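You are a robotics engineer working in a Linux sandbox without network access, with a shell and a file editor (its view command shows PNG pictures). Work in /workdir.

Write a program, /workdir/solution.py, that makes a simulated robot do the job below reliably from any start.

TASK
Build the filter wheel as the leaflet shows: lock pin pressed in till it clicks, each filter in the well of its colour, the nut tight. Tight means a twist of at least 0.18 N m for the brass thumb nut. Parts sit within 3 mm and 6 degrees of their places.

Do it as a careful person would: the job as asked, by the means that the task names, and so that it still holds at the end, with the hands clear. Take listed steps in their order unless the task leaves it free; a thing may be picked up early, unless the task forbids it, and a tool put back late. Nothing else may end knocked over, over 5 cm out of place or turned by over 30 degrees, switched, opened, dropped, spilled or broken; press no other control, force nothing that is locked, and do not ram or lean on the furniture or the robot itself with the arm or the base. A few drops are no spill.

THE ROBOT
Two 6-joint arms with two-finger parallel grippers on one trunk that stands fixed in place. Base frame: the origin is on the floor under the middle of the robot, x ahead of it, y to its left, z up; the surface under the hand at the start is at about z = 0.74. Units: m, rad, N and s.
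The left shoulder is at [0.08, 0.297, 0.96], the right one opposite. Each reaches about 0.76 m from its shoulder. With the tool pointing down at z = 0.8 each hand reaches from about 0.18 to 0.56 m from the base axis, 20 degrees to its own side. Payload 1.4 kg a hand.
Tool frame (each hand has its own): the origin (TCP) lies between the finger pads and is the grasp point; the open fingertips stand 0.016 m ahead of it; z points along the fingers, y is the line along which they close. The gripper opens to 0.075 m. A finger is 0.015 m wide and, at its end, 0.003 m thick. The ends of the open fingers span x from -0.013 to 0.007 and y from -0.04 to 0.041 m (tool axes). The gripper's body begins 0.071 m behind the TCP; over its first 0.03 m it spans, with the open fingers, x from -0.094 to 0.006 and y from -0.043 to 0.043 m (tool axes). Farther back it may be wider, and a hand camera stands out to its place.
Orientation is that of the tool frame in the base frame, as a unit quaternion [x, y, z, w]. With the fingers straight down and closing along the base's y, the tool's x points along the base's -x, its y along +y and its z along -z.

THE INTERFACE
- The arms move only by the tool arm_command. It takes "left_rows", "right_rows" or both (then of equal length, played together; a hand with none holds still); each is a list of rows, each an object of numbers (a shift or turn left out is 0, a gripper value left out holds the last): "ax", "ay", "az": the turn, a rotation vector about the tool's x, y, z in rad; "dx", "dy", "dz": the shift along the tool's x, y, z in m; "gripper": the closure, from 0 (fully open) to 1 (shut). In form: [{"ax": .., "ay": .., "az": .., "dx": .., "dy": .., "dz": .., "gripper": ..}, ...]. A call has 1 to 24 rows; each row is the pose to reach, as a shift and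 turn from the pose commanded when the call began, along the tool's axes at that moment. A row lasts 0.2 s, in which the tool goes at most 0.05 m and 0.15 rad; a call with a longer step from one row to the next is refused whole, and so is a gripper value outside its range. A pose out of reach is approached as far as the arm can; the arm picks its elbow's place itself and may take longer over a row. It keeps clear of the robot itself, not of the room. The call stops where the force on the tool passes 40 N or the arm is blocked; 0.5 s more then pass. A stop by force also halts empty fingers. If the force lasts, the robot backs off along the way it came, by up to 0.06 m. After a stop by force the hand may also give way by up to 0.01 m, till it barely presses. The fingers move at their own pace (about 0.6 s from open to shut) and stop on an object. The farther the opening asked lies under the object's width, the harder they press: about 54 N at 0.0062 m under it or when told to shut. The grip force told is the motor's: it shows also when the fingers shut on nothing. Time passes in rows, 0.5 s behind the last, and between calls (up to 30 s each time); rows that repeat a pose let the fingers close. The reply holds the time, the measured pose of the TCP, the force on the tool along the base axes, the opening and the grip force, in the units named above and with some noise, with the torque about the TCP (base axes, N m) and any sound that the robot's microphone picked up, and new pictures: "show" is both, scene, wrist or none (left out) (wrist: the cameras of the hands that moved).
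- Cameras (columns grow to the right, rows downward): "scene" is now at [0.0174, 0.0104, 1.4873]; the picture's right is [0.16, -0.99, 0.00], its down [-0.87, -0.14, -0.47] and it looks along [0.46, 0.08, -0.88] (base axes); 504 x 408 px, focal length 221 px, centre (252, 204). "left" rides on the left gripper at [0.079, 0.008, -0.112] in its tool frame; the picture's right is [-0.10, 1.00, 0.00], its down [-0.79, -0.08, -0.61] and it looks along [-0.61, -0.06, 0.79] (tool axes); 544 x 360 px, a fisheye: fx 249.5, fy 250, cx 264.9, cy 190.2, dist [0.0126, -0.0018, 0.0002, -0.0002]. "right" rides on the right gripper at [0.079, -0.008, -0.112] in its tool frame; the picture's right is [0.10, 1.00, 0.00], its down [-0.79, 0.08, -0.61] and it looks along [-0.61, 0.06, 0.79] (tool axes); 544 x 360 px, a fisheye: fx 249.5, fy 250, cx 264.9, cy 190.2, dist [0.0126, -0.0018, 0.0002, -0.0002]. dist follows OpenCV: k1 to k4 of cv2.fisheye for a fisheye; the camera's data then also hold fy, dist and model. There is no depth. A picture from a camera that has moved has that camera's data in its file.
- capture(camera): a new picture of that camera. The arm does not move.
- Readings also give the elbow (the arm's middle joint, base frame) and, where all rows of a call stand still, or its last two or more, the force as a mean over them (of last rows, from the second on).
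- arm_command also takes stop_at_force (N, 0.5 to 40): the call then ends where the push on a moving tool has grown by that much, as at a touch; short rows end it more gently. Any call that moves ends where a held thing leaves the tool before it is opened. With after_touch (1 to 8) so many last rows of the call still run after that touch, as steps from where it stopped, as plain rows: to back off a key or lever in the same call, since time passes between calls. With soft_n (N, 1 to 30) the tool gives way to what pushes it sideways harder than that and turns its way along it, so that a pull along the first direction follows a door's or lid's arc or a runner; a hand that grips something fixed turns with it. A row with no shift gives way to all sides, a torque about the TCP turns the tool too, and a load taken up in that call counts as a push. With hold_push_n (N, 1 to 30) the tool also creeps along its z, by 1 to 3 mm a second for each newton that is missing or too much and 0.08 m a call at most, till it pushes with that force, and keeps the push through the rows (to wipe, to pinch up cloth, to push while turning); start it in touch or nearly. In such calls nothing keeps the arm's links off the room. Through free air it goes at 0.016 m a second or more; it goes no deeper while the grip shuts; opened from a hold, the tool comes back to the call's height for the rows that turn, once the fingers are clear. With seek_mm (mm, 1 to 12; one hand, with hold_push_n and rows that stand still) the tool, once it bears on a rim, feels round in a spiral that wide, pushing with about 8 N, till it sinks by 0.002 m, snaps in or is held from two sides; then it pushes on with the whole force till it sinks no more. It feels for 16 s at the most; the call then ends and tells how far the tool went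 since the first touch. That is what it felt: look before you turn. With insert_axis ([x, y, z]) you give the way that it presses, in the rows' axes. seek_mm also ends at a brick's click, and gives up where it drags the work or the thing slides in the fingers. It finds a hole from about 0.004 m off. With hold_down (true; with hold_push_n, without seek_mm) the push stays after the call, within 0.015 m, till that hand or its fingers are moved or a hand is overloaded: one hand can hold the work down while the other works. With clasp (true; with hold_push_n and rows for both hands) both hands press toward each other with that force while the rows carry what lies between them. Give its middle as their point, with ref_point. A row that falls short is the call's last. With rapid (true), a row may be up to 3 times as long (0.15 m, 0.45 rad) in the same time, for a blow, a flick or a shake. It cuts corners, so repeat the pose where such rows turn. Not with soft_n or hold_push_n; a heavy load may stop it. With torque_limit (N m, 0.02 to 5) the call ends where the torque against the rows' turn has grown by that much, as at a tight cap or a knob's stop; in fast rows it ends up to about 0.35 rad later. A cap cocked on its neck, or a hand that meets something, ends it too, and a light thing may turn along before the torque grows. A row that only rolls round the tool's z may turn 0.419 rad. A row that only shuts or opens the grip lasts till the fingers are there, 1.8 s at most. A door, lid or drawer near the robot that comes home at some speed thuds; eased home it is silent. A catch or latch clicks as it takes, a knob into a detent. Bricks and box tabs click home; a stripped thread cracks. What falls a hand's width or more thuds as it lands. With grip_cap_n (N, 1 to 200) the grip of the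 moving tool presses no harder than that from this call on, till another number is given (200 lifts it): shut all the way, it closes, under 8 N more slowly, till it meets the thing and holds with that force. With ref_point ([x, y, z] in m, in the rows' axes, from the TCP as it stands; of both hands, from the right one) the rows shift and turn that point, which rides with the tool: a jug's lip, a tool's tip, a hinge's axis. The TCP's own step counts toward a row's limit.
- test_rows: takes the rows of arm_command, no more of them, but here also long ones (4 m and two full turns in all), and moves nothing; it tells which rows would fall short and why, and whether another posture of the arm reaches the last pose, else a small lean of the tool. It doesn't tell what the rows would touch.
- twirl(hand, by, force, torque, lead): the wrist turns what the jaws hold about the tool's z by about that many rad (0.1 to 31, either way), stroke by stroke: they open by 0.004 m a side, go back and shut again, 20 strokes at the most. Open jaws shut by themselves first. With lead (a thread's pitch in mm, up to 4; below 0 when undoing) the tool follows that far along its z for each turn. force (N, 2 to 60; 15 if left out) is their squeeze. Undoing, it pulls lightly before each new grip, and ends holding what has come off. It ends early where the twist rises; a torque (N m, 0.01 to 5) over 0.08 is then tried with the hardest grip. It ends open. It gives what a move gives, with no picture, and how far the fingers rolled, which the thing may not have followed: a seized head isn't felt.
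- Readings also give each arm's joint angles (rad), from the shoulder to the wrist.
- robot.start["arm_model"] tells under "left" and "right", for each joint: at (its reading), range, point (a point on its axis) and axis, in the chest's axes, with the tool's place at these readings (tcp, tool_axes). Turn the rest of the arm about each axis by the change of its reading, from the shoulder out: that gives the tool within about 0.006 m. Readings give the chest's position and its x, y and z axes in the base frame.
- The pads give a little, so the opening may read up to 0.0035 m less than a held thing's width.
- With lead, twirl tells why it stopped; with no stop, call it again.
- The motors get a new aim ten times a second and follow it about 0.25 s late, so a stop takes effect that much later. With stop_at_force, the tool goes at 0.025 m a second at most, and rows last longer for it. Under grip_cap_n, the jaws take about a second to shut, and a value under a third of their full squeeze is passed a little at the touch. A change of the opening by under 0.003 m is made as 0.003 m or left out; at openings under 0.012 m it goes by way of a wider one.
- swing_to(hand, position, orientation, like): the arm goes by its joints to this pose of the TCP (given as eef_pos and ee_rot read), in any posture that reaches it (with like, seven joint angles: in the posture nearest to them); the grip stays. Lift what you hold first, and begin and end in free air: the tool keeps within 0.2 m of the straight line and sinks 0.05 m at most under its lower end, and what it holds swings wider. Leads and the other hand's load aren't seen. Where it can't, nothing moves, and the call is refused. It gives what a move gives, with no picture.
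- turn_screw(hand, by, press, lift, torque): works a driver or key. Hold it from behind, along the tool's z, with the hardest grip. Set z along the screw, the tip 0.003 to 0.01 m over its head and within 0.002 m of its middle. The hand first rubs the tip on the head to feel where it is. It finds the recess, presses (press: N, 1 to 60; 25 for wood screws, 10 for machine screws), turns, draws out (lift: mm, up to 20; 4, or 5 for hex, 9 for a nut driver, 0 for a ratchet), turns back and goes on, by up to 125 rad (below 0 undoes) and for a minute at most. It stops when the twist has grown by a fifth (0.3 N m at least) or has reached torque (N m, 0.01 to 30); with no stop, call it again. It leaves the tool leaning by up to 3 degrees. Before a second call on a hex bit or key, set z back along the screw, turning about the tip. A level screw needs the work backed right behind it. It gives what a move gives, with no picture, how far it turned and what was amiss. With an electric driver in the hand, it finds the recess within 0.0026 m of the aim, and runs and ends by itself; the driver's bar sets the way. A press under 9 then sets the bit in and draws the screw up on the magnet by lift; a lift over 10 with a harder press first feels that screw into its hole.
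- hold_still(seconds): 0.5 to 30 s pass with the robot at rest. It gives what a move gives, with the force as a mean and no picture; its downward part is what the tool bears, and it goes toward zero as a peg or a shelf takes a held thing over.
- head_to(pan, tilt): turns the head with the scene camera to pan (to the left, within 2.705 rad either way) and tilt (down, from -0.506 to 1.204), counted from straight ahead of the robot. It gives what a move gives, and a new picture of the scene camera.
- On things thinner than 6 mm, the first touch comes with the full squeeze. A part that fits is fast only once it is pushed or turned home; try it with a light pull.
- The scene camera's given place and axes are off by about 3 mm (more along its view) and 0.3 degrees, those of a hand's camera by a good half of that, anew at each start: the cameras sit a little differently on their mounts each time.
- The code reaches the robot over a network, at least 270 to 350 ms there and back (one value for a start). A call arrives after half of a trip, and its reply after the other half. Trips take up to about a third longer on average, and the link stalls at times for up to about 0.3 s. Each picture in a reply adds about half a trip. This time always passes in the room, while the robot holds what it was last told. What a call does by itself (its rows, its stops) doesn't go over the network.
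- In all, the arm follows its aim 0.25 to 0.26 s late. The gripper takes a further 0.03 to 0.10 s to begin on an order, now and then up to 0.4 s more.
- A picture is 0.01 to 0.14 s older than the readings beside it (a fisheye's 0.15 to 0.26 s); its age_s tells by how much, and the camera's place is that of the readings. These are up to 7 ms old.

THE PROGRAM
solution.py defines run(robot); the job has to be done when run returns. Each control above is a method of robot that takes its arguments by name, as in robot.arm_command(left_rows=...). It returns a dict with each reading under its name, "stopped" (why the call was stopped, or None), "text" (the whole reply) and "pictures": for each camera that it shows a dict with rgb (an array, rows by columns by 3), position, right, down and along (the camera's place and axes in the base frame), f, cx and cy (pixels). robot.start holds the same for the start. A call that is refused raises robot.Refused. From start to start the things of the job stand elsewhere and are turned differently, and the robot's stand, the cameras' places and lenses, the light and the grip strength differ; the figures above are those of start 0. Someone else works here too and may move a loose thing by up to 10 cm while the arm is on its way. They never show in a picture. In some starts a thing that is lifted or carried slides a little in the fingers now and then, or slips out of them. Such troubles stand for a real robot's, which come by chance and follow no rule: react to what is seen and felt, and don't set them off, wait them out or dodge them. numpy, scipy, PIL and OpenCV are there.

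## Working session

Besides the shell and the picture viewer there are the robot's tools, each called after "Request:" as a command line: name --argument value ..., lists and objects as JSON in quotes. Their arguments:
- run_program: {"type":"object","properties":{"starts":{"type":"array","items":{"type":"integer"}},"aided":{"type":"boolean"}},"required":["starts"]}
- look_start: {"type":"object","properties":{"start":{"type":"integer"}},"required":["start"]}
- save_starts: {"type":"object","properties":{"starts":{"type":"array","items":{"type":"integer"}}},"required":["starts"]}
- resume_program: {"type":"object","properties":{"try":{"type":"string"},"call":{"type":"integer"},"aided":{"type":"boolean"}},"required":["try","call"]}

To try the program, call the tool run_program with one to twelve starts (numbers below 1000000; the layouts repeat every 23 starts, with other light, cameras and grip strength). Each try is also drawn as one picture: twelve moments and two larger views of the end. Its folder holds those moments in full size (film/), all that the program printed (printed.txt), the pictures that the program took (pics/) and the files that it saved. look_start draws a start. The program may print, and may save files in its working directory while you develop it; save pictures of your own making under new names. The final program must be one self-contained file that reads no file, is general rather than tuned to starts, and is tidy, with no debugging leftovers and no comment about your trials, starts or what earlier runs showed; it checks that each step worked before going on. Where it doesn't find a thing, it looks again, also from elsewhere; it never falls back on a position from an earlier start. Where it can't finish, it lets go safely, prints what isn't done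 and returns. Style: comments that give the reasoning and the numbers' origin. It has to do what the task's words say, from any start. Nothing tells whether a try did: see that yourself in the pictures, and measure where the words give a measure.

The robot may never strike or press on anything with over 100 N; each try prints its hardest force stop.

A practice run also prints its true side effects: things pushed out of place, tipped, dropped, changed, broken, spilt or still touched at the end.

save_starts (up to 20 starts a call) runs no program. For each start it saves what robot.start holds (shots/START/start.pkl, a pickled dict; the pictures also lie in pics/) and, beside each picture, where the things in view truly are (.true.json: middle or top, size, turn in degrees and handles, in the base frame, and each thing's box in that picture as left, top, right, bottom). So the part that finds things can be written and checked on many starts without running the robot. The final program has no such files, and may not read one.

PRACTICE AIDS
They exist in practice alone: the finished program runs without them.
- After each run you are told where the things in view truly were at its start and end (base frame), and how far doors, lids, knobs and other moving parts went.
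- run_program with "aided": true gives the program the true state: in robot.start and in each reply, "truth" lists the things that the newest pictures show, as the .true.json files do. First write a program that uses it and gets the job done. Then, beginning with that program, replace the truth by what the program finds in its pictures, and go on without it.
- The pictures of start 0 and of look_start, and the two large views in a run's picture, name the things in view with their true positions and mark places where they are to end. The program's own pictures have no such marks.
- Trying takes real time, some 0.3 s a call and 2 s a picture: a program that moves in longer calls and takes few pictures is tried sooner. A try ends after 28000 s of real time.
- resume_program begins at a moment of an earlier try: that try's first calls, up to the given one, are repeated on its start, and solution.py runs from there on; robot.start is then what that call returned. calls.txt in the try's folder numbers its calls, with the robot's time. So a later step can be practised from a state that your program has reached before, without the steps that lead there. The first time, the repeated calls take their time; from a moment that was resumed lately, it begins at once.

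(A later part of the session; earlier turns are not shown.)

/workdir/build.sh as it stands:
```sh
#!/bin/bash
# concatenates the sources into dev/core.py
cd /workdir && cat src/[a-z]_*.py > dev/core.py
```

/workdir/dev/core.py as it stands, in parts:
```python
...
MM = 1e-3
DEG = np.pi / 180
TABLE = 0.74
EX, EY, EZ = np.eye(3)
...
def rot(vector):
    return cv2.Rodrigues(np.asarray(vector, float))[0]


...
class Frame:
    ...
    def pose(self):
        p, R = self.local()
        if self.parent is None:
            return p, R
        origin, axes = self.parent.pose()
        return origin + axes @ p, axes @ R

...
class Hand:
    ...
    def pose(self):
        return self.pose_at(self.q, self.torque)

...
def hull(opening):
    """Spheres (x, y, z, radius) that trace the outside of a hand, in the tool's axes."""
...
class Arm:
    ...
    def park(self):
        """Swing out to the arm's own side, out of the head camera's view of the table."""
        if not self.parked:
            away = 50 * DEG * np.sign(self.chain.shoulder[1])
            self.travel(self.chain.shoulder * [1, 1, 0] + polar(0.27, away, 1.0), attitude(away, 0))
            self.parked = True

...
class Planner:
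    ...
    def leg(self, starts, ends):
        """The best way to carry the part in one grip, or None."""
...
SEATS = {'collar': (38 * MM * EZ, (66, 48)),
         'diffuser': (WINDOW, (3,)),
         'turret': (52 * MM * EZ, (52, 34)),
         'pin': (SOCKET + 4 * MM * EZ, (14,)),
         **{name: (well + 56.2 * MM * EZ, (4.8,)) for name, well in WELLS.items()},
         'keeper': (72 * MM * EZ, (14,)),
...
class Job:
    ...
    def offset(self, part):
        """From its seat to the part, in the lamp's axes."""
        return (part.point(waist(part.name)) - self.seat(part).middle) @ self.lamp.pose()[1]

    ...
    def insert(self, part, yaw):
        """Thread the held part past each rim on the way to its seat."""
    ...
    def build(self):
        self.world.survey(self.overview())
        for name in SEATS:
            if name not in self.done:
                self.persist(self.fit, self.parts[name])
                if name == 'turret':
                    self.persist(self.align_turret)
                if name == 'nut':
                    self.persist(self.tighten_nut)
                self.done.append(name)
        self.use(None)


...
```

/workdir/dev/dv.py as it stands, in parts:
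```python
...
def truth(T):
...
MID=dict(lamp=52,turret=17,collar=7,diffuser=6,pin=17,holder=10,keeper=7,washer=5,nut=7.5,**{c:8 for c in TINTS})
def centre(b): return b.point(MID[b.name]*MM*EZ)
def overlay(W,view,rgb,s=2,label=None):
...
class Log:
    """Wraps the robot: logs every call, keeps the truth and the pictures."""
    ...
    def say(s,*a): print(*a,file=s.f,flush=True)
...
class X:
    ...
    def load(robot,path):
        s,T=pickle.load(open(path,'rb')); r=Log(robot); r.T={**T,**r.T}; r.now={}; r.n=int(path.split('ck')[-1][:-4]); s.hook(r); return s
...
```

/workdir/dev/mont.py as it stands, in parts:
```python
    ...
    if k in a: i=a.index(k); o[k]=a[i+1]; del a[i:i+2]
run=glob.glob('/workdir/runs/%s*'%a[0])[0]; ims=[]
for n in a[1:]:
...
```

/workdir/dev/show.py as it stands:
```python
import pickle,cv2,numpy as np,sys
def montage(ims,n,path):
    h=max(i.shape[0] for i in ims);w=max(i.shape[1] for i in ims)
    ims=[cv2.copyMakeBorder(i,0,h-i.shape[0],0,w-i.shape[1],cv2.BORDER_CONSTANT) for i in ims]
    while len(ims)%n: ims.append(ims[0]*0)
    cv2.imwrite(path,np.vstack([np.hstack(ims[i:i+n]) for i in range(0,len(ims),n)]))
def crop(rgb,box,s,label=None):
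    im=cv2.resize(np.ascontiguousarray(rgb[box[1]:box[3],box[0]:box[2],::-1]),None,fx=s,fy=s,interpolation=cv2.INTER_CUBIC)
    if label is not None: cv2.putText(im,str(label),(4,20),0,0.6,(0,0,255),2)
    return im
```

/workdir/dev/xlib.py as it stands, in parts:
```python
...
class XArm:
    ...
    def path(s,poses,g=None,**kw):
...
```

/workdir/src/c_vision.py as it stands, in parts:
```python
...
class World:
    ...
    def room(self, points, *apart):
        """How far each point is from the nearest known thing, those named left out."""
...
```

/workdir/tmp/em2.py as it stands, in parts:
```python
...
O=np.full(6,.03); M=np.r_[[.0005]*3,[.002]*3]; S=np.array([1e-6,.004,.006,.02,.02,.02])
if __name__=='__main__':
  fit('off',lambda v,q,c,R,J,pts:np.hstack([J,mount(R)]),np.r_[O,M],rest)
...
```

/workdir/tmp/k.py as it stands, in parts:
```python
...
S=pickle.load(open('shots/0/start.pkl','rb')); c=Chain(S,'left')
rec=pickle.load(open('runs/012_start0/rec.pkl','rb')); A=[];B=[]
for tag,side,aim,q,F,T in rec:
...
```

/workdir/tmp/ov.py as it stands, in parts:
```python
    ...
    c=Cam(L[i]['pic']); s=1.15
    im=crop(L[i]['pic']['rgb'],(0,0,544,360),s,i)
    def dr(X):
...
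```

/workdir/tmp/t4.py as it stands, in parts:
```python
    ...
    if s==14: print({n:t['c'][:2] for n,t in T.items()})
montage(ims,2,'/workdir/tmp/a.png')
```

```bash
cd /workdir && cat > dev/dj.py <<'E'
"""Dev harness: runs the Job with logging against the truth."""
from dv import *
import core,traceback,os
class Rec(Log):
    def __getattr__(s,name):
        fn=Log.__getattr__(s,name)
        def call(**kw):
            r=fn(**kw)
            s.rec.append((s.n,name,kw,{k:({c:{a:b for a,b in p.items() if a!='rgb'} for c,p in v.items()} if k=='pictures' and v else v) for k,v in r.items()}))
            return r
        return call
R=None
def err(part):
    t=R.now.get(part.name)
    return '-' if t is None else '%s'%((centre(part)-t['c'])*1e3).round(1)
def rel(job,part):
    T=R.T; n=part.name
    if n not in R.now or 'lamp' not in T: return '-'
    return '%s t%d'%((rot(-T['lamp']['yaw']*DEG*EZ)@(T[n]['c']-T['lamp']['c']*[1,1,0]-TABLE*EZ-MID[n]*MM*EZ)*1e3-SEATS[n][0]*1e3).round(1),T[n]['tilt'])
def tilt(part): return np.arccos(np.clip(part.pose()[1][2,2],-1,1))/DEG
def lean(arm): z=arm.hand.pose()[1]; return np.arcsin(z[:,2]@np.cross(z[:,1],EZ))/DEG
class DJob(Job):
    def tell(s,tag,part): R.say('  %s #%d bel %s t%.0f true %s agr %.2f lamp %.2f'%(tag,R.n,(s.offset(part)*1e3).round(1),tilt(part),rel(s,part),s.arm.seen.get(part.name,-1),s.arm.seen.get('lamp',-1)))
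    def fit(s,part):
        s.save(); R.say('FIT',part.name,'#%d'%R.n,'err',((centre(part)-R.T[part.name]['c'])*1e3).round(0) if part.known and part.name in R.T else part.known); return Job.fit(s,part)
    def confirm(s,part):
        if part is not s.lamp or s.arm.seen.get('lamp',1)<.5: R.say('  confirm #%d'%R.n,part.name,'%.2f'%s.arm.seen.get(part.name,-1),err(part))
        Job.confirm(s,part)
    def pick(s,part,leg):
        R.say(' pick',leg.arm.side,'merit %.1f'%leg.merit,'tilt %.0f>%.0f'%(leg.start.tilt/DEG,leg.end.tilt/DEG),'to',leg.end.middle); Job.pick(s,part,leg)
        R.say('  lifted #%d lean %.0f open %.1f agr %.2f err %s tilt %.0f true %s'%(R.n,lean(s.arm),s.arm.hand.opening*1e3,s.arm.seen.get(part.name,-1),err(part),tilt(part),R.T.get(part.name,{}).get('tilt')))
    def lower(s,*a,**k):
        if s.arm.held: s.tell('above',s.arm.held)
        Job.lower(s,*a,**k)
        if s.arm.held: s.tell('lower',s.arm.held)
    def seated(s,part): ok=Job.seated(s,part); s.tell('seated %s'%ok,part); return ok
    def locate(s,part): R.say(' LOCATE',part.name,R.T.get(part.name)); Job.locate(s,part); R.say(' located',err(part),'tilt %.0f'%tilt(part),R.T.get(part.name))
    def inspect(s,part,find): R.say('  inspect #%d'%R.n,find); return Job.inspect(s,part,find)
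    def slide(s,part,way): R.say(' SLIDE',way[0].side,way[2],R.T.get(part.name)); Job.slide(s,part,way); R.say('  slid',err(part),R.T.get(part.name))
    def recover(s,t): R.say('RECOVER #%d'%R.n,t); Job.recover(s,t)
    def align_turret(s):
        s.save(); Job.align_turret(s); R.say(' aligned #%d true'%R.n,R.T['turret']['yaw']-R.T['lamp']['yaw'] if 'turret' in R.T else '')
    def tighten_nut(s): s.save(); Job.tighten_nut(s)
    def release(s):
        a=s.arm
        if a.held.name=='nut': R.say('  nut #%d twist %.2f z %.1f true %s'%(R.n,a.reply[a.side+'_ft_torque'][2],a.held.pose()[0][2]*1e3-740,R.T.get('nut',{}).get('z')))
        return Job.release(s)
    def press_pin(s):
        n=R.n; Job.press_pin(s); R.say('  snap at',3+3*(R.n-n))
    def save(s):
        s.hook(None); pickle.dump((s,R.T),open('ck%d.pkl'%R.n,'wb')); s.hook(R)
    def hook(s,r):
        s.robot=r
        for a in s.arms: a.robot=r
def go(robot,ck=None,body=None):
    global R
    R=Rec(robot); t0=time.time(); core.print=lambda *a: R.say('>>',*a); res='ok'
    if ck:
        job,T=pickle.load(open(ck,'rb')); R.T={**T,**R.T}; R.now={}; R.n=int(ck.split('ck')[-1][:-4]); job.hook(R)
    else: R.now={}; job=DJob(R)
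    try:
        if body: body(job,R)
        else: job.build()
    except Trouble as e: res='TROUBLE %s'%e
    except Exception: res='EXC'; R.say(traceback.format_exc())
    try:
        for a in job.arms:
            if not a.held: a.park()
        R.head_to(pan=.15,tilt=1.0)
    except Exception: pass
    pickle.dump((robot.start,R.rec),open('rec.pkl','wb'))
    R.say('END',res,'done',len(job.done),'calls',R.n,'real %.0f'%(time.time()-t0),'|',*['%s %s'%(n[:3],rel(job,job.parts[n])) for n in SEATS if n in R.now])
    print(res,len(job.done))
E
cat > L <<'E'
#!/bin/bash
# prints a run's log without plain calls; -a keeps them
f=$(ls -d /workdir/runs/$1* | head -1)/log.txt
if [ "$2" = -a ]; then cut -c1-220 $f; else grep -v -E '^  #[0-9]+ ' $f | cut -c1-200; grep -E '^  #[0-9]+ .*(STOP|heard)' $f | cut -c1-200; fi
E
cat > solution.py <<'E'
import sys; sys.path.insert(0,'/workdir/dev')
from dj import *
def run(robot): go(robot)
E
sed -i 's/^        self.world.survey(self.overview())$/        if not self.lamp.known:\n            self.world.survey(self.overview())/' src/f_job.py; ./build.sh
```

```text
(no output)
```

Request:
run_program --starts '[2]' --aided true

```text
start 2: the program ran to its end; ended at 674 s after 214 calls; force stops 1, the hardest at 40 N; side effects: none; picture: runs/026_start2/film.png
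truly, at the start (base frame, m): filter viewer lamp middle [0.469, 0.117, 0.792], turned 169.0 degrees; opal diffuser middle [0.354, 0.337, 0.746], turned 56.0 degrees; brass collar middle [0.464, 0.552, 0.747], turned -87.0 degrees; filter turret middle [0.53, 0.427, 0.757], turned 15.0 degrees; red filter cell middle [0.415, -0.052, 0.748], turned -152.0 degrees; orange filter cell middle [0.476, -0.035, 0.748], turned -92.0 degrees; yellow filter cell middle [0.568, -0.081, 0.748], turned -156.0 degrees; green filter cell middle [0.387, -0.133, 0.748], turned 177.0 degrees; blue filter cell middle [0.461, -0.112, 0.748], turned 121.0 degrees; purple filter cell middle [0.676, -0.091, 0.748], turned -174.0 degrees; keeper ring middle [0.521, -0.343, 0.747], turned 155.0 degrees; thick washer middle [0.353, -0.21, 0.745], turned 20.0 degrees; brass thumb nut middle [0.48, -0.251, 0.747], turned 30.0 degrees; lock pin middle [0.339, 0.266, 0.747], turned -160.0 degrees; pin holder middle [0.375, 0.475, 0.75], turned -90.0 degrees
truly, at the end (base frame, m): filter viewer lamp middle [0.469, 0.117, 0.792], turned 169.0 degrees; filter turret middle [0.461, 0.118, 0.809], turned 169.0 degrees; red filter cell middle [0.415, -0.052, 0.748], turned -152.0 degrees; orange filter cell middle [0.476, -0.035, 0.748], turned -92.0 degrees; yellow filter cell middle [0.568, -0.081, 0.748], turned -156.0 degrees; green filter cell middle [0.387, -0.133, 0.748], turned 177.0 degrees; blue filter cell middle [0.461, -0.112, 0.748], turned 121.0 degrees; purple filter cell middle [0.676, -0.091, 0.748], turned -174.0 degrees; keeper ring middle [0.521, -0.343, 0.747], turned 155.0 degrees; thick washer middle [0.353, -0.21, 0.745], turned 20.0 degrees; brass thumb nut middle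 [0.48, -0.251, 0.747], turned 30.0 degrees; lock pin middle [0.333, 0.232, 0.747], turned -30.0 degrees; pin holder middle [0.375, 0.475, 0.75], turned -90.0 degrees
TROUBLE stopped in row 5 (left hand): the force on the tool passed its limit at 40 N (the readings are from after the stop); the commanded pose is now the measured one 3
```

```bash
cd /workdir; ./L 026 | head -150
```

```text
FIT collar #3 err [-4.  1. -0.]
 pick left merit 2.2 tilt 0>0 to [0.47 0.12 0.78]
  confirm #5 collar 0.80 [-3.3  0.9 -0.4]
  confirm #6 collar 0.72 [-3.2  1.1 -0.5]
  lifted #10 lean 9 open 22.8 agr 0.45 err [-3.7  0.8 -0.8] tilt 1 true 1
  above #14 bel [ 1.4  0.5 74.3] t0 true [ 1.8  1.  75. ] t2 agr 0.49 lamp 0.86
  lower #15 bel [ 1.5  0.3 56.1] t1 true [ 1.8  1.  57. ] t2 agr 0.37 lamp 0.85
  above #16 bel [ 0.8  0.1 54.9] t0 true [ 0.8  0.8 56. ] t2 agr 0.35 lamp 0.86
  lower #17 bel [-0.  -0.  38.8] t0 true [-0.2  0.6 39. ] t2 agr 0.32 lamp 0.84
  above #17 bel [-0.  -0.  38.8] t0 true [-0.2  0.6 39. ] t2 agr 0.32 lamp 0.84
  lower #18 bel [-0.2 -0.  -0.5] t0 true [-0.2  0.6  0. ] t2 agr 0.23 lamp 0.83
  seated True #22 bel [-0.2  0.5 -0. ] t0 true [-0.2  0.6  0. ] t0 agr 0.48 lamp 0.84
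FIT diffuser #22 err [-2.  1. -0.]
 pick left merit 2.3 tilt 0>0 to [0.48 0.17 0.78]
  confirm #25 diffuser 0.82 [-2.7  1.5 -0.5]
  confirm #26 diffuser 0.65 [-2.7  1.5 -0.7]
  lifted #30 lean -0 open 34.4 agr 0.54 err [-4.6  1.7 -6.1] tilt 2 true 0
  above #34 bel [ 0.1  1.2 11.8] t0 true [-1.2  0.4 18. ] t4 agr 0.76 lamp 0.82
  lower #35 bel [ 0.6 -1.2 -1.7] t1 true [-0.6 -2.5  5. ] t4 agr 0.76 lamp 0.82
  seated True #39 bel [ 0.2 -0.2 -1.4] t2 true [0.7 0.8 0. ] t0 agr 0.87 lamp 0.81
FIT turret #39 err [-4.  1. -1.]
 pick left merit 3.0 tilt 0>0 to [0.47 0.12 0.81]
  confirm #42 turret 0.55 [-3.6  0.8 -0.6]
  confirm #43 turret 0.63 [-3.6  0.8 -0.6]
  lifted #47 lean 8 open 29.2 agr 0.69 err [-3.2  1.8 -0.6] tilt 2 true 2
  above #50 bel [ 3.4 -0.1 54.7] t1 true [ 4.1  0.2 55. ] t1 agr 0.56 lamp 0.56
  lower #51 bel [ 2.2 -0.4 37.4] t1 true [ 2.1 -0.2 38. ] t1 agr 0.54 lamp 0.55
  above #52 bel [ 2.1 -0.5 36.5] t1 true [ 2.1 -0.2 37. ] t1 agr 0.55 lamp 0.57
  lower #53 bel [ 0.1 -0.2 20.8] t0 true [-0.   0.4 22. ] t0 agr 0.52 lamp 0.52
  above #53 bel [ 0.1 -0.2 20.8] t0 true [-0.   0.4 22. ] t0 agr 0.52 lamp 0.52
  lower #54 bel [ 0.1 -0.  -0.9] t0 true [-0.1  0.2  0. ] t0 agr 0.50 lamp 0.54
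  seated True #58 bel [ 0.   0.  -0.8] t0 true [-0.1  0.2  0. ] t0 agr 0.47 lamp 0.52
  confirm #61 lamp 0.49 [-2.3  1.  -0.4]
 aligned #69 true 0.0
FIT pin #69 err [-2.  1. -0.]
 pick left merit 2.0 tilt -90>-90 to [0.33 0.24 0.75]
  confirm #73 pin 0.90 [-1.8  1.2 -0.4]
  confirm #74 pin 0.84 [-1.8  1.2 -0.4]
  lifted #78 lean -0 open 12.8 agr 0.60 err [-2.6  1.5 -1. ] tilt 92 true 90
  above #81 bel [ 66.  -96.2 -32.7] t91 true [ 68.7 -88.1 -24. ] t88 agr 0.60 lamp 0.80
  lower #82 bel [ 67.3 -95.1 -59.7] t90 true [ 70.4 -86.7 -51. ] t87 agr 0.57 lamp 0.85
FIT pin #86 err [-3.  2. -0.]
 pick left merit 1.5 tilt -90>0 to [0.38 0.13 0.81]
  confirm #89 pin 0.87 [-2.6  1.5 -0.5]
  confirm #90 pin 0.85 [-2.6  1.5 -0.5]
>> Setback: the pin is not where it was
RECOVER #92 the pin is not where it was
 LOCATE pin {'c': array([0.33, 0.23, 0.75]), 'yaw': -30.0, 'tilt': 90, 'z': [0.74, 0.754]}
  inspect #97 Find(score=np.float32(0.81394887), place=array([0.33, 0.24, 0.  ]), yaw=np.float64(4.014257279586958), tilt=1.5707963267948966)
 located [ 4.4 14.  -0.5] tilt 90 {'c': array([0.33, 0.23, 0.75]), 'yaw': -30.0, 'tilt': 90, 'z': [0.74, 0.754]}
FIT pin #105 err [ 4. 14. -0.]
 pick left merit 1.5 tilt -90>0 to [0.38 0.13 0.81]
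  confirm #108 pin 0.80 [ 4.6 14.  -0.5]
  confirm #109 pin 0.78 [ 4.6 14.  -0.5]
>> Setback: the pin is not where it was
RECOVER #111 the pin is not where it was
 LOCATE pin {'c': array([0.33, 0.23, 0.75]), 'yaw': -30.0, 'tilt': 90, 'z': [0.74, 0.754]}
  inspect #117 Find(score=np.float32(0.8611269), place=array([0.33, 0.24, 0.  ]), yaw=np.float64(1.0471975511965976), tilt=1.5707963267948966)
 located [ 4.5 14.  -0.5] tilt 90 {'c': array([0.33, 0.23, 0.75]), 'yaw': -30.0, 'tilt': 90, 'z': [0.74, 0.754]}
FIT pin #125 err [ 4. 14. -0.]
 pick left merit 1.5 tilt -90>0 to [0.38 0.13 0.81]
  confirm #128 pin 0.81 [ 4.6 14.  -0.5]
  confirm #129 pin 0.78 [ 4.6 14.  -0.5]
>> Setback: the pin is not where it was
RECOVER #131 the pin is not where it was
 LOCATE pin {'c': array([0.33, 0.23, 0.75]), 'yaw': -30.0, 'tilt': 90, 'z': [0.74, 0.754]}
  inspect #137 Find(score=np.float32(0.8599369), place=array([0.33, 0.24, 0.  ]), yaw=np.float64(1.0471975511965976), tilt=1.5707963267948966)
 located [ 4.4 14.  -0.5] tilt 90 {'c': array([0.33, 0.23, 0.75]), 'yaw': -30.0, 'tilt': 90, 'z': [0.74, 0.754]}
FIT pin #145 err [ 4. 14. -0.]
 pick left merit 1.5 tilt -90>0 to [0.38 0.13 0.81]
  confirm #148 pin 0.80 [ 4.5 14.  -0.5]
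  confirm #149 pin 0.79 [ 4.6 13.9 -0.5]
>> Setback: the pin is not where it was
RECOVER #151 the pin is not where it was
 LOCATE pin {'c': array([0.33, 0.23, 0.75]), 'yaw': -30.0, 'tilt': 90, 'z': [0.74, 0.754]}
  inspect #157 Find(score=np.float32(0.8482803), place=array([0.33, 0.24, 0.  ]), yaw=np.float64(1.0471975511965976), tilt=1.5707963267948966)
 located [ 4.4 13.9 -0.5] tilt 90 {'c': array([0.33, 0.23, 0.75]), 'yaw': -30.0, 'tilt': 90, 'z': [0.74, 0.754]}
FIT pin #165 err [ 4. 14. -1.]
 pick left merit 1.5 tilt -90>0 to [0.38 0.13 0.81]
  confirm #168 pin 0.79 [ 4.4 13.9 -0.5]
  confirm #169 pin 0.79 [ 4.5 13.9 -0.5]
>> Setback: the pin is not where it was
RECOVER #171 the pin is not where it was
 LOCATE pin {'c': array([0.33, 0.23, 0.75]), 'yaw': -30.0, 'tilt': 90, 'z': [0.74, 0.754]}
  inspect #177 Find(score=np.float32(0.8509053), place=array([0.33, 0.24, 0.  ]), yaw=np.float64(1.0471975511965976), tilt=1.5707963267948966)
 located [ 4.5 14.1 -0.5] tilt 90 {'c': array([0.33, 0.23, 0.75]), 'yaw': -30.0, 'tilt': 90, 'z': [0.74, 0.754]}
FIT pin #185 err [ 5. 14. -1.]
 pick left merit 1.5 tilt -90>0 to [0.38 0.13 0.81]
  confirm #188 pin 0.80 [ 4.5 14.1 -0.5]
  confirm #189 pin 0.79 [ 4.6 14.1 -0.5]
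>> Setback: the pin is not where it was
RECOVER #191 the pin is not where it was
 LOCATE pin {'c': array([0.33, 0.23, 0.75]), 'yaw': -30.0, 'tilt': 90, 'z': [0.74, 0.754]}
  inspect #197 Find(score=np.float32(0.82281035), place=array([0.33, 0.24, 0.  ]), yaw=np.float64(1.0471975511965976), tilt=1.5707963267948966)
 located [ 4.6 14.1 -0.5] tilt 90 {'c': array([0.33, 0.23, 0.75]), 'yaw': -30.0, 'tilt': 90, 'z': [0.74, 0.754]}
FIT pin #205 err [ 5. 14. -1.]
 pick left merit 1.5 tilt -90>0 to [0.38 0.13 0.81]
  confirm #208 pin 0.83 [ 4.6 14.1 -0.5]
  confirm #209 pin 0.80 [ 4.6 14.1 -0.6]
>> Setback: stopped in row 5 (left hand): the force on the tool passed its limit at 40 N (the readings are from after the stop); the commanded pose is now the measured one
END TROUBLE stopped in row 5 (left hand): the force on the tool passed its limit at 40 N (the readings are from after the stop); the commanded pose is now the measured one done 3 calls 214 real 738 | 
  #210  left=16 t 660.2 F [0.2, -0.9, 0.4] open 0.024 0.1 STOP stopped in row 5 (left hand): the force on the tool passed its limit at 40 N (the readings are from after the stop); the commanded pose i
```

```bash
cd /workdir && cat > dev/rp.py <<'E'
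"""Offline replay: python dev/rp.py RUN CK first last [-o calls...]; overlays go to tmp/a.png"""
import sys,glob,os; sys.path.insert(0,'/workdir/dev')
import dj
from dj import *
class Stop(BaseException): pass
def load(run):
    d=glob.glob('/workdir/runs/%s*'%run)[0]; start,rec=pickle.load(open(d+'/rec.pkl','rb'))
    files=sorted(glob.glob(d+'/pics/*.png'),key=lambda f:int(f.split('/')[-1].split('_')[0])); n=sum(len(r[3].get('pictures') or {}) for r in rec); files=files[len(files)-n:]
    it=iter(files)
    for r in rec:
        for c,p in (r[3].get('pictures') or {}).items(): p['file']=next(it)
    return d,start,rec
def rgb(p): return cv2.imread(p['file'])[...,::-1].copy()
class Fake:
    Refused=Exception
    def __init__(s,start,rec,n,last): s.start=start; s.rec={r[0]:r for r in rec}; s.n=n; s.last=last
    def __getattr__(s,name):
        def call(**kw):
            s.n+=1
            if s.n>s.last or s.n not in s.rec: raise Stop
            n,nm,k,r=s.rec[s.n]
            if nm!=name or {a:len(b) for a,b in k.items() if a.endswith('rows')}.keys()!={a:0 for a in kw if a.endswith('rows')}.keys() or k.get('show')!=kw.get('show'): print('diverged at',n); raise Stop
            r=dict(r)
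            if r.get('pictures'): r['pictures']={c:{**p,'rgb':rgb(p)} for c,p in r['pictures'].items()}
            return r
        return call
def replay(run,ck,last,hook=None):
    d,start,rec=load(run); os.makedirs('/workdir/tmp/rp',exist_ok=True); os.chdir('/workdir/tmp/rp'); open('log.txt','w')
    R=dj.R=Rec(Fake(start,rec,ck,last)); R.now={}; core.print=lambda *a: R.say('>>',*a)
    if ck:
        job,T=pickle.load(open(d+'/ck%d.pkl'%ck,'rb')); R.T=T; R.n=ck; job.hook(R)
        for n,b in job.parts.items(): b.solids=SHAPES[n]
    else: job=DJob(R)
    take=Arm.take
    def t(a,reply):
        take(a,reply)
        if hook and reply.get('pictures'): hook(job,a,R,reply['pictures'][a.side])
    Arm.take=t
    try: job.build()
    except Stop: pass
    finally: Arm.take=take
    return job,R
if __name__=='__main__':
    a=sys.argv[1:]; o={'-c':'0,0,544,360','-s':'1','-n':'3'}
    for k in list(o):
        if k in a: i=a.index(k); o[k]=a[i+1]; del a[i:i+2]
    run,ck,*want=a; want=list(map(int,want)); ims=[]; s=int(o['-s']); x0,y0,x1,y1=[s*int(v) for v in o['-c'].split(',')]
    def hook(job,arm,R,p):
        if R.n in want:
            im=overlay(job.world,arm.view,p['rgb'],s)[y0:y1,x0:x1].copy(); cv2.putText(im,str(R.n),(4,20),0,.6,(0,0,255),2); ims.append(im)
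            print(R.n,{k[:3]:'%.2f %s'%(v,dj.err(job.parts[k])) for k,v in arm.seen.items() if np.linalg.norm(job.parts[k].pose()[0]-arm.hand.pose()[0])<.15})
    replay(run,int(ck),max(want),hook); montage(ims,int(o['-n']),'/workdir/tmp/a.png')
E
export OMP_NUM_THREADS=1; time python dev/rp.py 026 22 26 27 29 30 33 35 -c 170,110,370,260 -s 2
```

```text
26 {'dif': '0.65 [-2.7  1.5 -0.7]', 'pin': '0.85 [-1.8  1.1 -0.7]', 'hol': '0.96 [-2.9  1.6 -0.7]'}
27 {'dif': '0.40 [-2.7  1.6 -0.7]', 'pin': '0.85 [-1.8  1.2 -0.7]', 'hol': '0.96 [-2.8  1.7 -0.7]'}
29 {'dif': '0.28 [-2.8  2.1 -0.7]', 'pin': '0.84 [-1.8  1.3 -0.8]', 'hol': '0.96 [-2.8  1.8 -0.7]'}
30 {'dif': '0.54 [-4.6  1.7 -6.1]', 'pin': '0.85 [-1.8  1.3 -0.8]', 'hol': '0.96 [-2.8  1.9 -0.7]'}
33 {'lam': '0.82 [-2.4  0.9 -0.5]', 'col': '0.77 [-2.4  1.5 -1.2]', 'dif': '0.80 [-3.8  0.1 -6.4]'}
35 {'lam': '0.82 [-2.4  0.9 -0.5]', 'col': '0.80 [-2.3  1.5 -1.3]', 'dif': '0.76 [-4.2 -0.1 -7.2]'}
real	0m4.985s
user	0m4.615s
sys	0m0.177s
```

View /workdir/tmp/a.png

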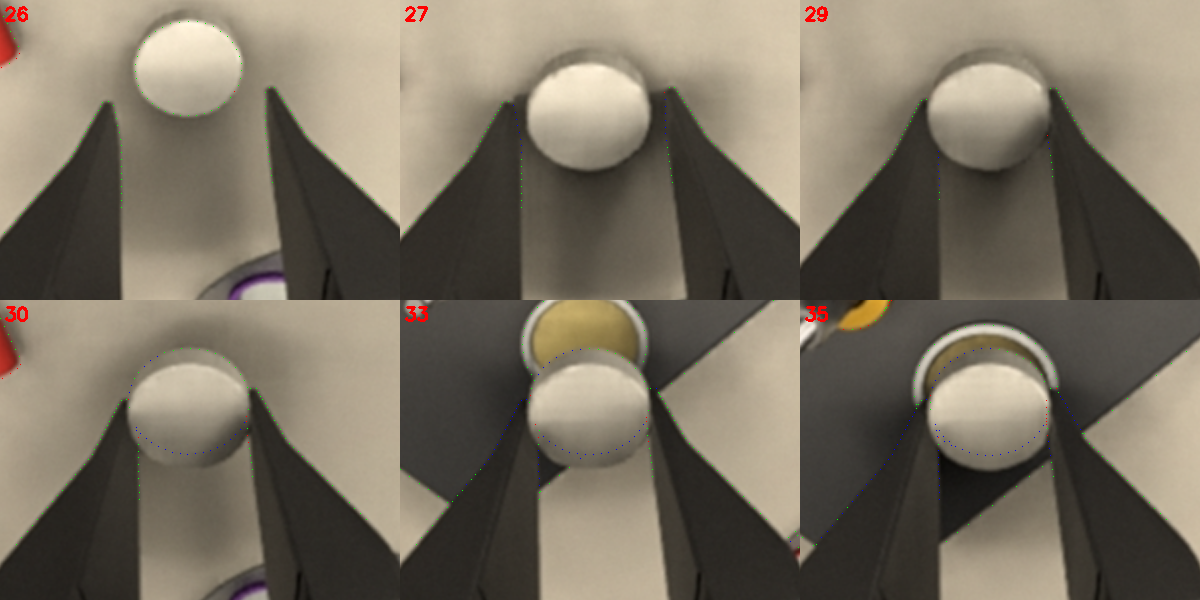

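```bash
cd /workdir && export OMP_NUM_THREADS=1; python dev/rp.py 026 69 75 77 78 80 82 85 89 90 91 -c 170,100,370,250 -s 2; ./L 026 -a | grep -E '#(8[0-9]|9[0-2]) ' | grep -v confirm | cut -c1-110
```

```text
75 {'pin': '0.50 [-1.8  1.2 -0.4]'}
77 {'pin': '0.57 [-1.9  1.4 -0.9]'}
78 {'pin': '0.60 [-2.6  1.5 -1. ]'}
82 {'pin': '0.57 [-1.8  2.  -1.8]'}
85 {'pin': '0.59 [-2.8  1.3 -0.5]'}
89 {'pin': '0.87 [-2.6  1.5 -0.5]'}
90 {'pin': '0.85 [-2.6  1.5 -0.5]'}
91 {'pin': '0.80 [-2.6  1.4 -0.5]'}
  #80  left=14 t 265.0 F [1.4, 0.7, -1.1] open 0.0128 52.1  
  #81  left=6 t 267.0 F [0.0, 0.0, 0.2] open 0.0128 52.2  
  above #81 bel [ 66.  -96.2 -32.7] t91 true [ 68.7 -88.1 -24. ] t88 agr 0.60 lamp 0.80
  #82  left=20 t 272.1 F [0.3, 0.3, 0.8] open 0.0128 51.5  
  lower #82 bel [ 67.3 -95.1 -59.7] t90 true [ 70.4 -86.7 -51. ] t87 agr 0.57 lamp 0.85
  #83  left=4 t 274.1 F [0.8, -1.1, 0.5] open 0.0128 52.2  
  #84  left=4 t 275.9 F [0.3, 0.1, -0.3] open 0.0236 0.0  
  #85  left=3 t 277.3 F [0.0, 0.2, 0.9] open 0.0236 0.0  
  #86  left=9 t 280.3 F [-0.6, 0.0, -0.8] open 0.0236 0.2  
FIT pin #86 err [-3.  2. -0.]
  #87  left=6 t 282.8 F [1.0, 0.6, -1.0] open 0.0236 0.1  
  #88  left=16 t 286.9 F [-1.3, 0.4, -0.4] open 0.0236 0.0  
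  #89  left=6 t 289.0 F [-0.3, 0.2, 1.3] open 0.0236 0.1  
  #90  left=8 t 291.8 F [0.0, -0.2, -0.1] open 0.0236 0.0  
  #91  left=16 t 296.2 F [1.0, -0.7, 6.8] open 0.0236 0.2  
  #92  left=13 t 300.0 F [2.1, 0.5, 6.6] open 0.0236 0.0  
RECOVER #92 the pin is not where it was
```

View /workdir/tmp/a.png

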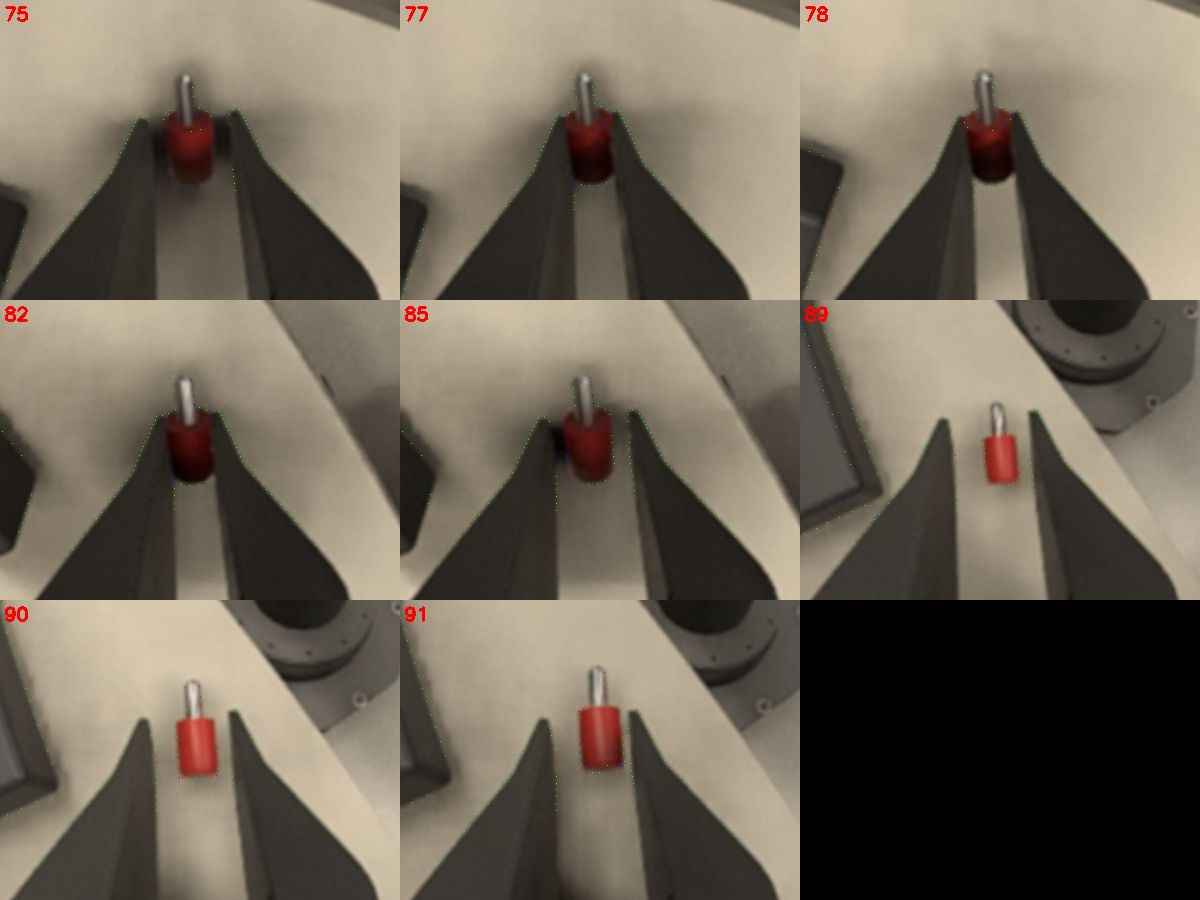

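```bash
cd /workdir && cat > tmp/t5.py <<'E'
import sys; sys.path.insert(0,'/workdir/dev')
from rp import *
def hook(job,a,R,p):
    if R.n in(90,91,110):
        P,A=a.hand.pose(); s=hull(a.hand.opening); pts=P+s[:,:3]@A.T; h=pts[:,2]-s[:,3]-job.world.table.pose()[0][2]; i=np.argsort(h)[:1]
        print(R.n,P,'lean',dj.lean(a),'z',A[:,2],'y',A[:,1],'low',h[i]*1e3,s[i]*1e3,'body',h[s[:,3]>0].min()*1e3,'room',(job.world.room(pts,job.parts['pin'])-s[:,3]).min()*1e3,'F',a.reply['left_ft_force'],'T',a.reply['left_ft_torque'],'q',a.hand.q,(a.aim-a.hand.q)*1e3,'elbow',a.reply['left_elbow'])
        F,T=np.array(a.reply['left_ft_force']),np.array(a.reply['left_ft_torque']); print('lever',np.cross(F,T)/(F@F))
replay('026',86,111,hook)
E
python tmp/t5.py; ls runs/026_start2/film
```

```text
90 [0.34 0.25 0.78] lean -43.59403454573428 z [-0.34 -0.6  -0.72] y [-0.87  0.5  -0.  ] low [28.5] [[-6.95 15.07 13.8   0.  ]] body 32.8480111433278 room 24.081763831727525 F [0.0, -0.2, -0.1] T [-0.01, 0.05, -0.01] q [-0.19  0.93  1.7   1.09  1.05  0.7 ] [-1.07  8.18 -0.45 -0.65 -3.14 -2.82] elbow [0.2881, 0.3449, 1.117]
lever [ 0.14  0.02 -0.04]
91 [0.34 0.25 0.77] lean -44.69484149041077 z [-0.35 -0.61 -0.71] y [-0.87  0.49 -0.  ] low [15.43] [[-6.95 15.07 13.8   0.  ]] body 17.45918869576557 room 19.763473716540815 F [1.0, -0.7, 6.8] T [0.67, -0.3, -0.07] q [-0.2   0.99  1.67  1.08  1.04  0.69] [  0.95  23.77  10.98 -41.9   10.03   0.  ] elbow [0.296, 0.347, 1.1049]
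lever [0.04 0.1  0.  ]
110 [0.33 0.23 0.76] lean -41.396057280964285 z [ 0.33  0.57 -0.75] y [ 0.87 -0.5   0.  ] low [8.15] [[ -6.95 -15.07  13.8    0.  ]] body 17.08719815652049 room 28.900258470942465 F [-1.0, -0.5, 6.6] T [-0.74, 0.32, -0.12] q [ 0.78  0.71  2.24  0.4   2.28 -1.24] [ -1.36  19.48   3.31 -18.65  -7.03   1.19] elbow [0.1971, 0.1649, 1.1589]
lever [-0.05 -0.11 -0.02]
00_0s.png
01_31s.png
02_56s.png
03_102s.png
04_132s.png
05_167s.png
06_213s.png
07_272s.png
08_339s.png
09_472s.png
10_587s.png
11_674s.png
```

View /workdir/runs/026_start2/film.png

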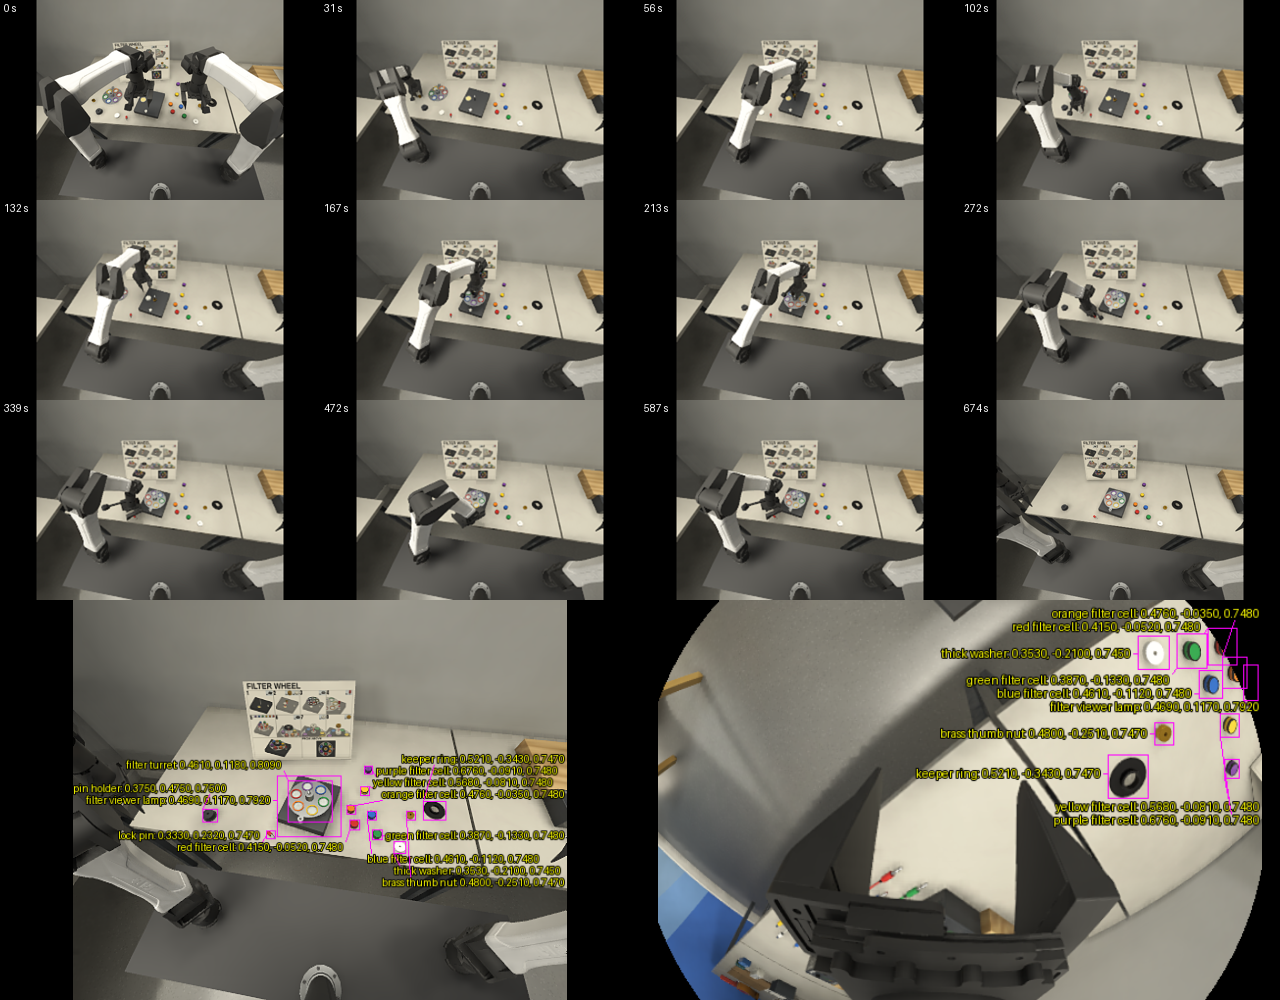

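```bash
cd /workdir && cat > tmp/t6.py <<'E'
import sys; sys.path.insert(0,'/workdir/dev')
from rp import *
import cProfile,pstats
pr=cProfile.Profile(); pr.enable(); job,R=replay('026',0,125); pr.disable(); print(R.n)
pstats.Stats(pr).sort_stats('cumtime').print_stats(28)
E
OMP_NUM_THREADS=1 python tmp/t6.py | cut -c1-130 | grep -v '^$' | tail -30
```

```text
   List reduced from 615 to 28 due to restriction <28>
   ncalls  tottime  percall  cumtime  percall filename:lineno(function)
        1    0.000    0.000   56.405   56.405 /workdir/dev/rp.py:27(replay)
        1    0.000    0.000   56.377   56.377 /workdir/dev/core.py:1741(build)
        5    0.000    0.000   50.054   10.011 /workdir/dev/core.py:1718(persist)
        7    0.000    0.000   35.137    5.020 /workdir/dev/dj.py:24(fit)
        7    0.002    0.000   35.087    5.012 /workdir/dev/core.py:1735(fit)
        7    0.000    0.000   35.085    5.012 /workdir/dev/core.py:1590(bring)
      122    0.014    0.000   18.497    0.152 /workdir/dev/core.py:1024(send)
        7    0.004    0.001   18.219    2.603 /workdir/dev/core.py:1282(route)
    11218    0.105    0.000   18.208    0.002 /workdir/dev/core.py:1217(merit)
      380    0.072    0.000   17.808    0.047 /workdir/dev/core.py:1237(leg)
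      124    0.001    0.000   17.661    0.142 /workdir/dev/rp.py:35(t)
      124    0.008    0.000   17.660    0.142 /workdir/dev/core.py:1003(take)
    17488    0.128    0.000   17.585    0.001 /workdir/dev/core.py:1229(stance)
       67    0.150    0.002   17.082    0.255 /workdir/dev/core.py:905(observe)
     3806    0.469    0.000   16.156    0.004 /workdir/dev/core.py:626(template)
       28    0.039    0.001   14.591    0.521 /workdir/dev/core.py:783(candidates)
        2    0.000    0.000   11.690    5.845 /workdir/dev/dj.py:40(recover)
        2    0.000    0.000   11.690    5.845 /workdir/dev/core.py:1697(recover)
        2    0.000    0.000   11.669    5.834 /workdir/dev/dj.py:37(locate)
        2    0.000    0.000   11.667    5.833 /workdir/dev/core.py:1412(locate)
     2803    0.034    0.000   11.620    0.004 /workdir/dev/core.py:792(template)
     8014    1.558    0.000   10.248    0.001 /workdir/dev/core.py:550(cast)
     6578    0.782    0.000    9.006    0.001 /workdir/dev/core.py:887(room)
600832/559687    0.224    0.000    8.848    0.000 {built-in method builtins.sorted}
     5899    0.104    0.000    8.802    0.001 /workdir/dev/core.py:899(clearance)
        4    0.000    0.000    8.629    2.157 /workdir/dev/core.py:835(search)
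       10    0.001    0.000    8.628    0.863 /workdir/dev/core.py:846(<genexpr>)
```

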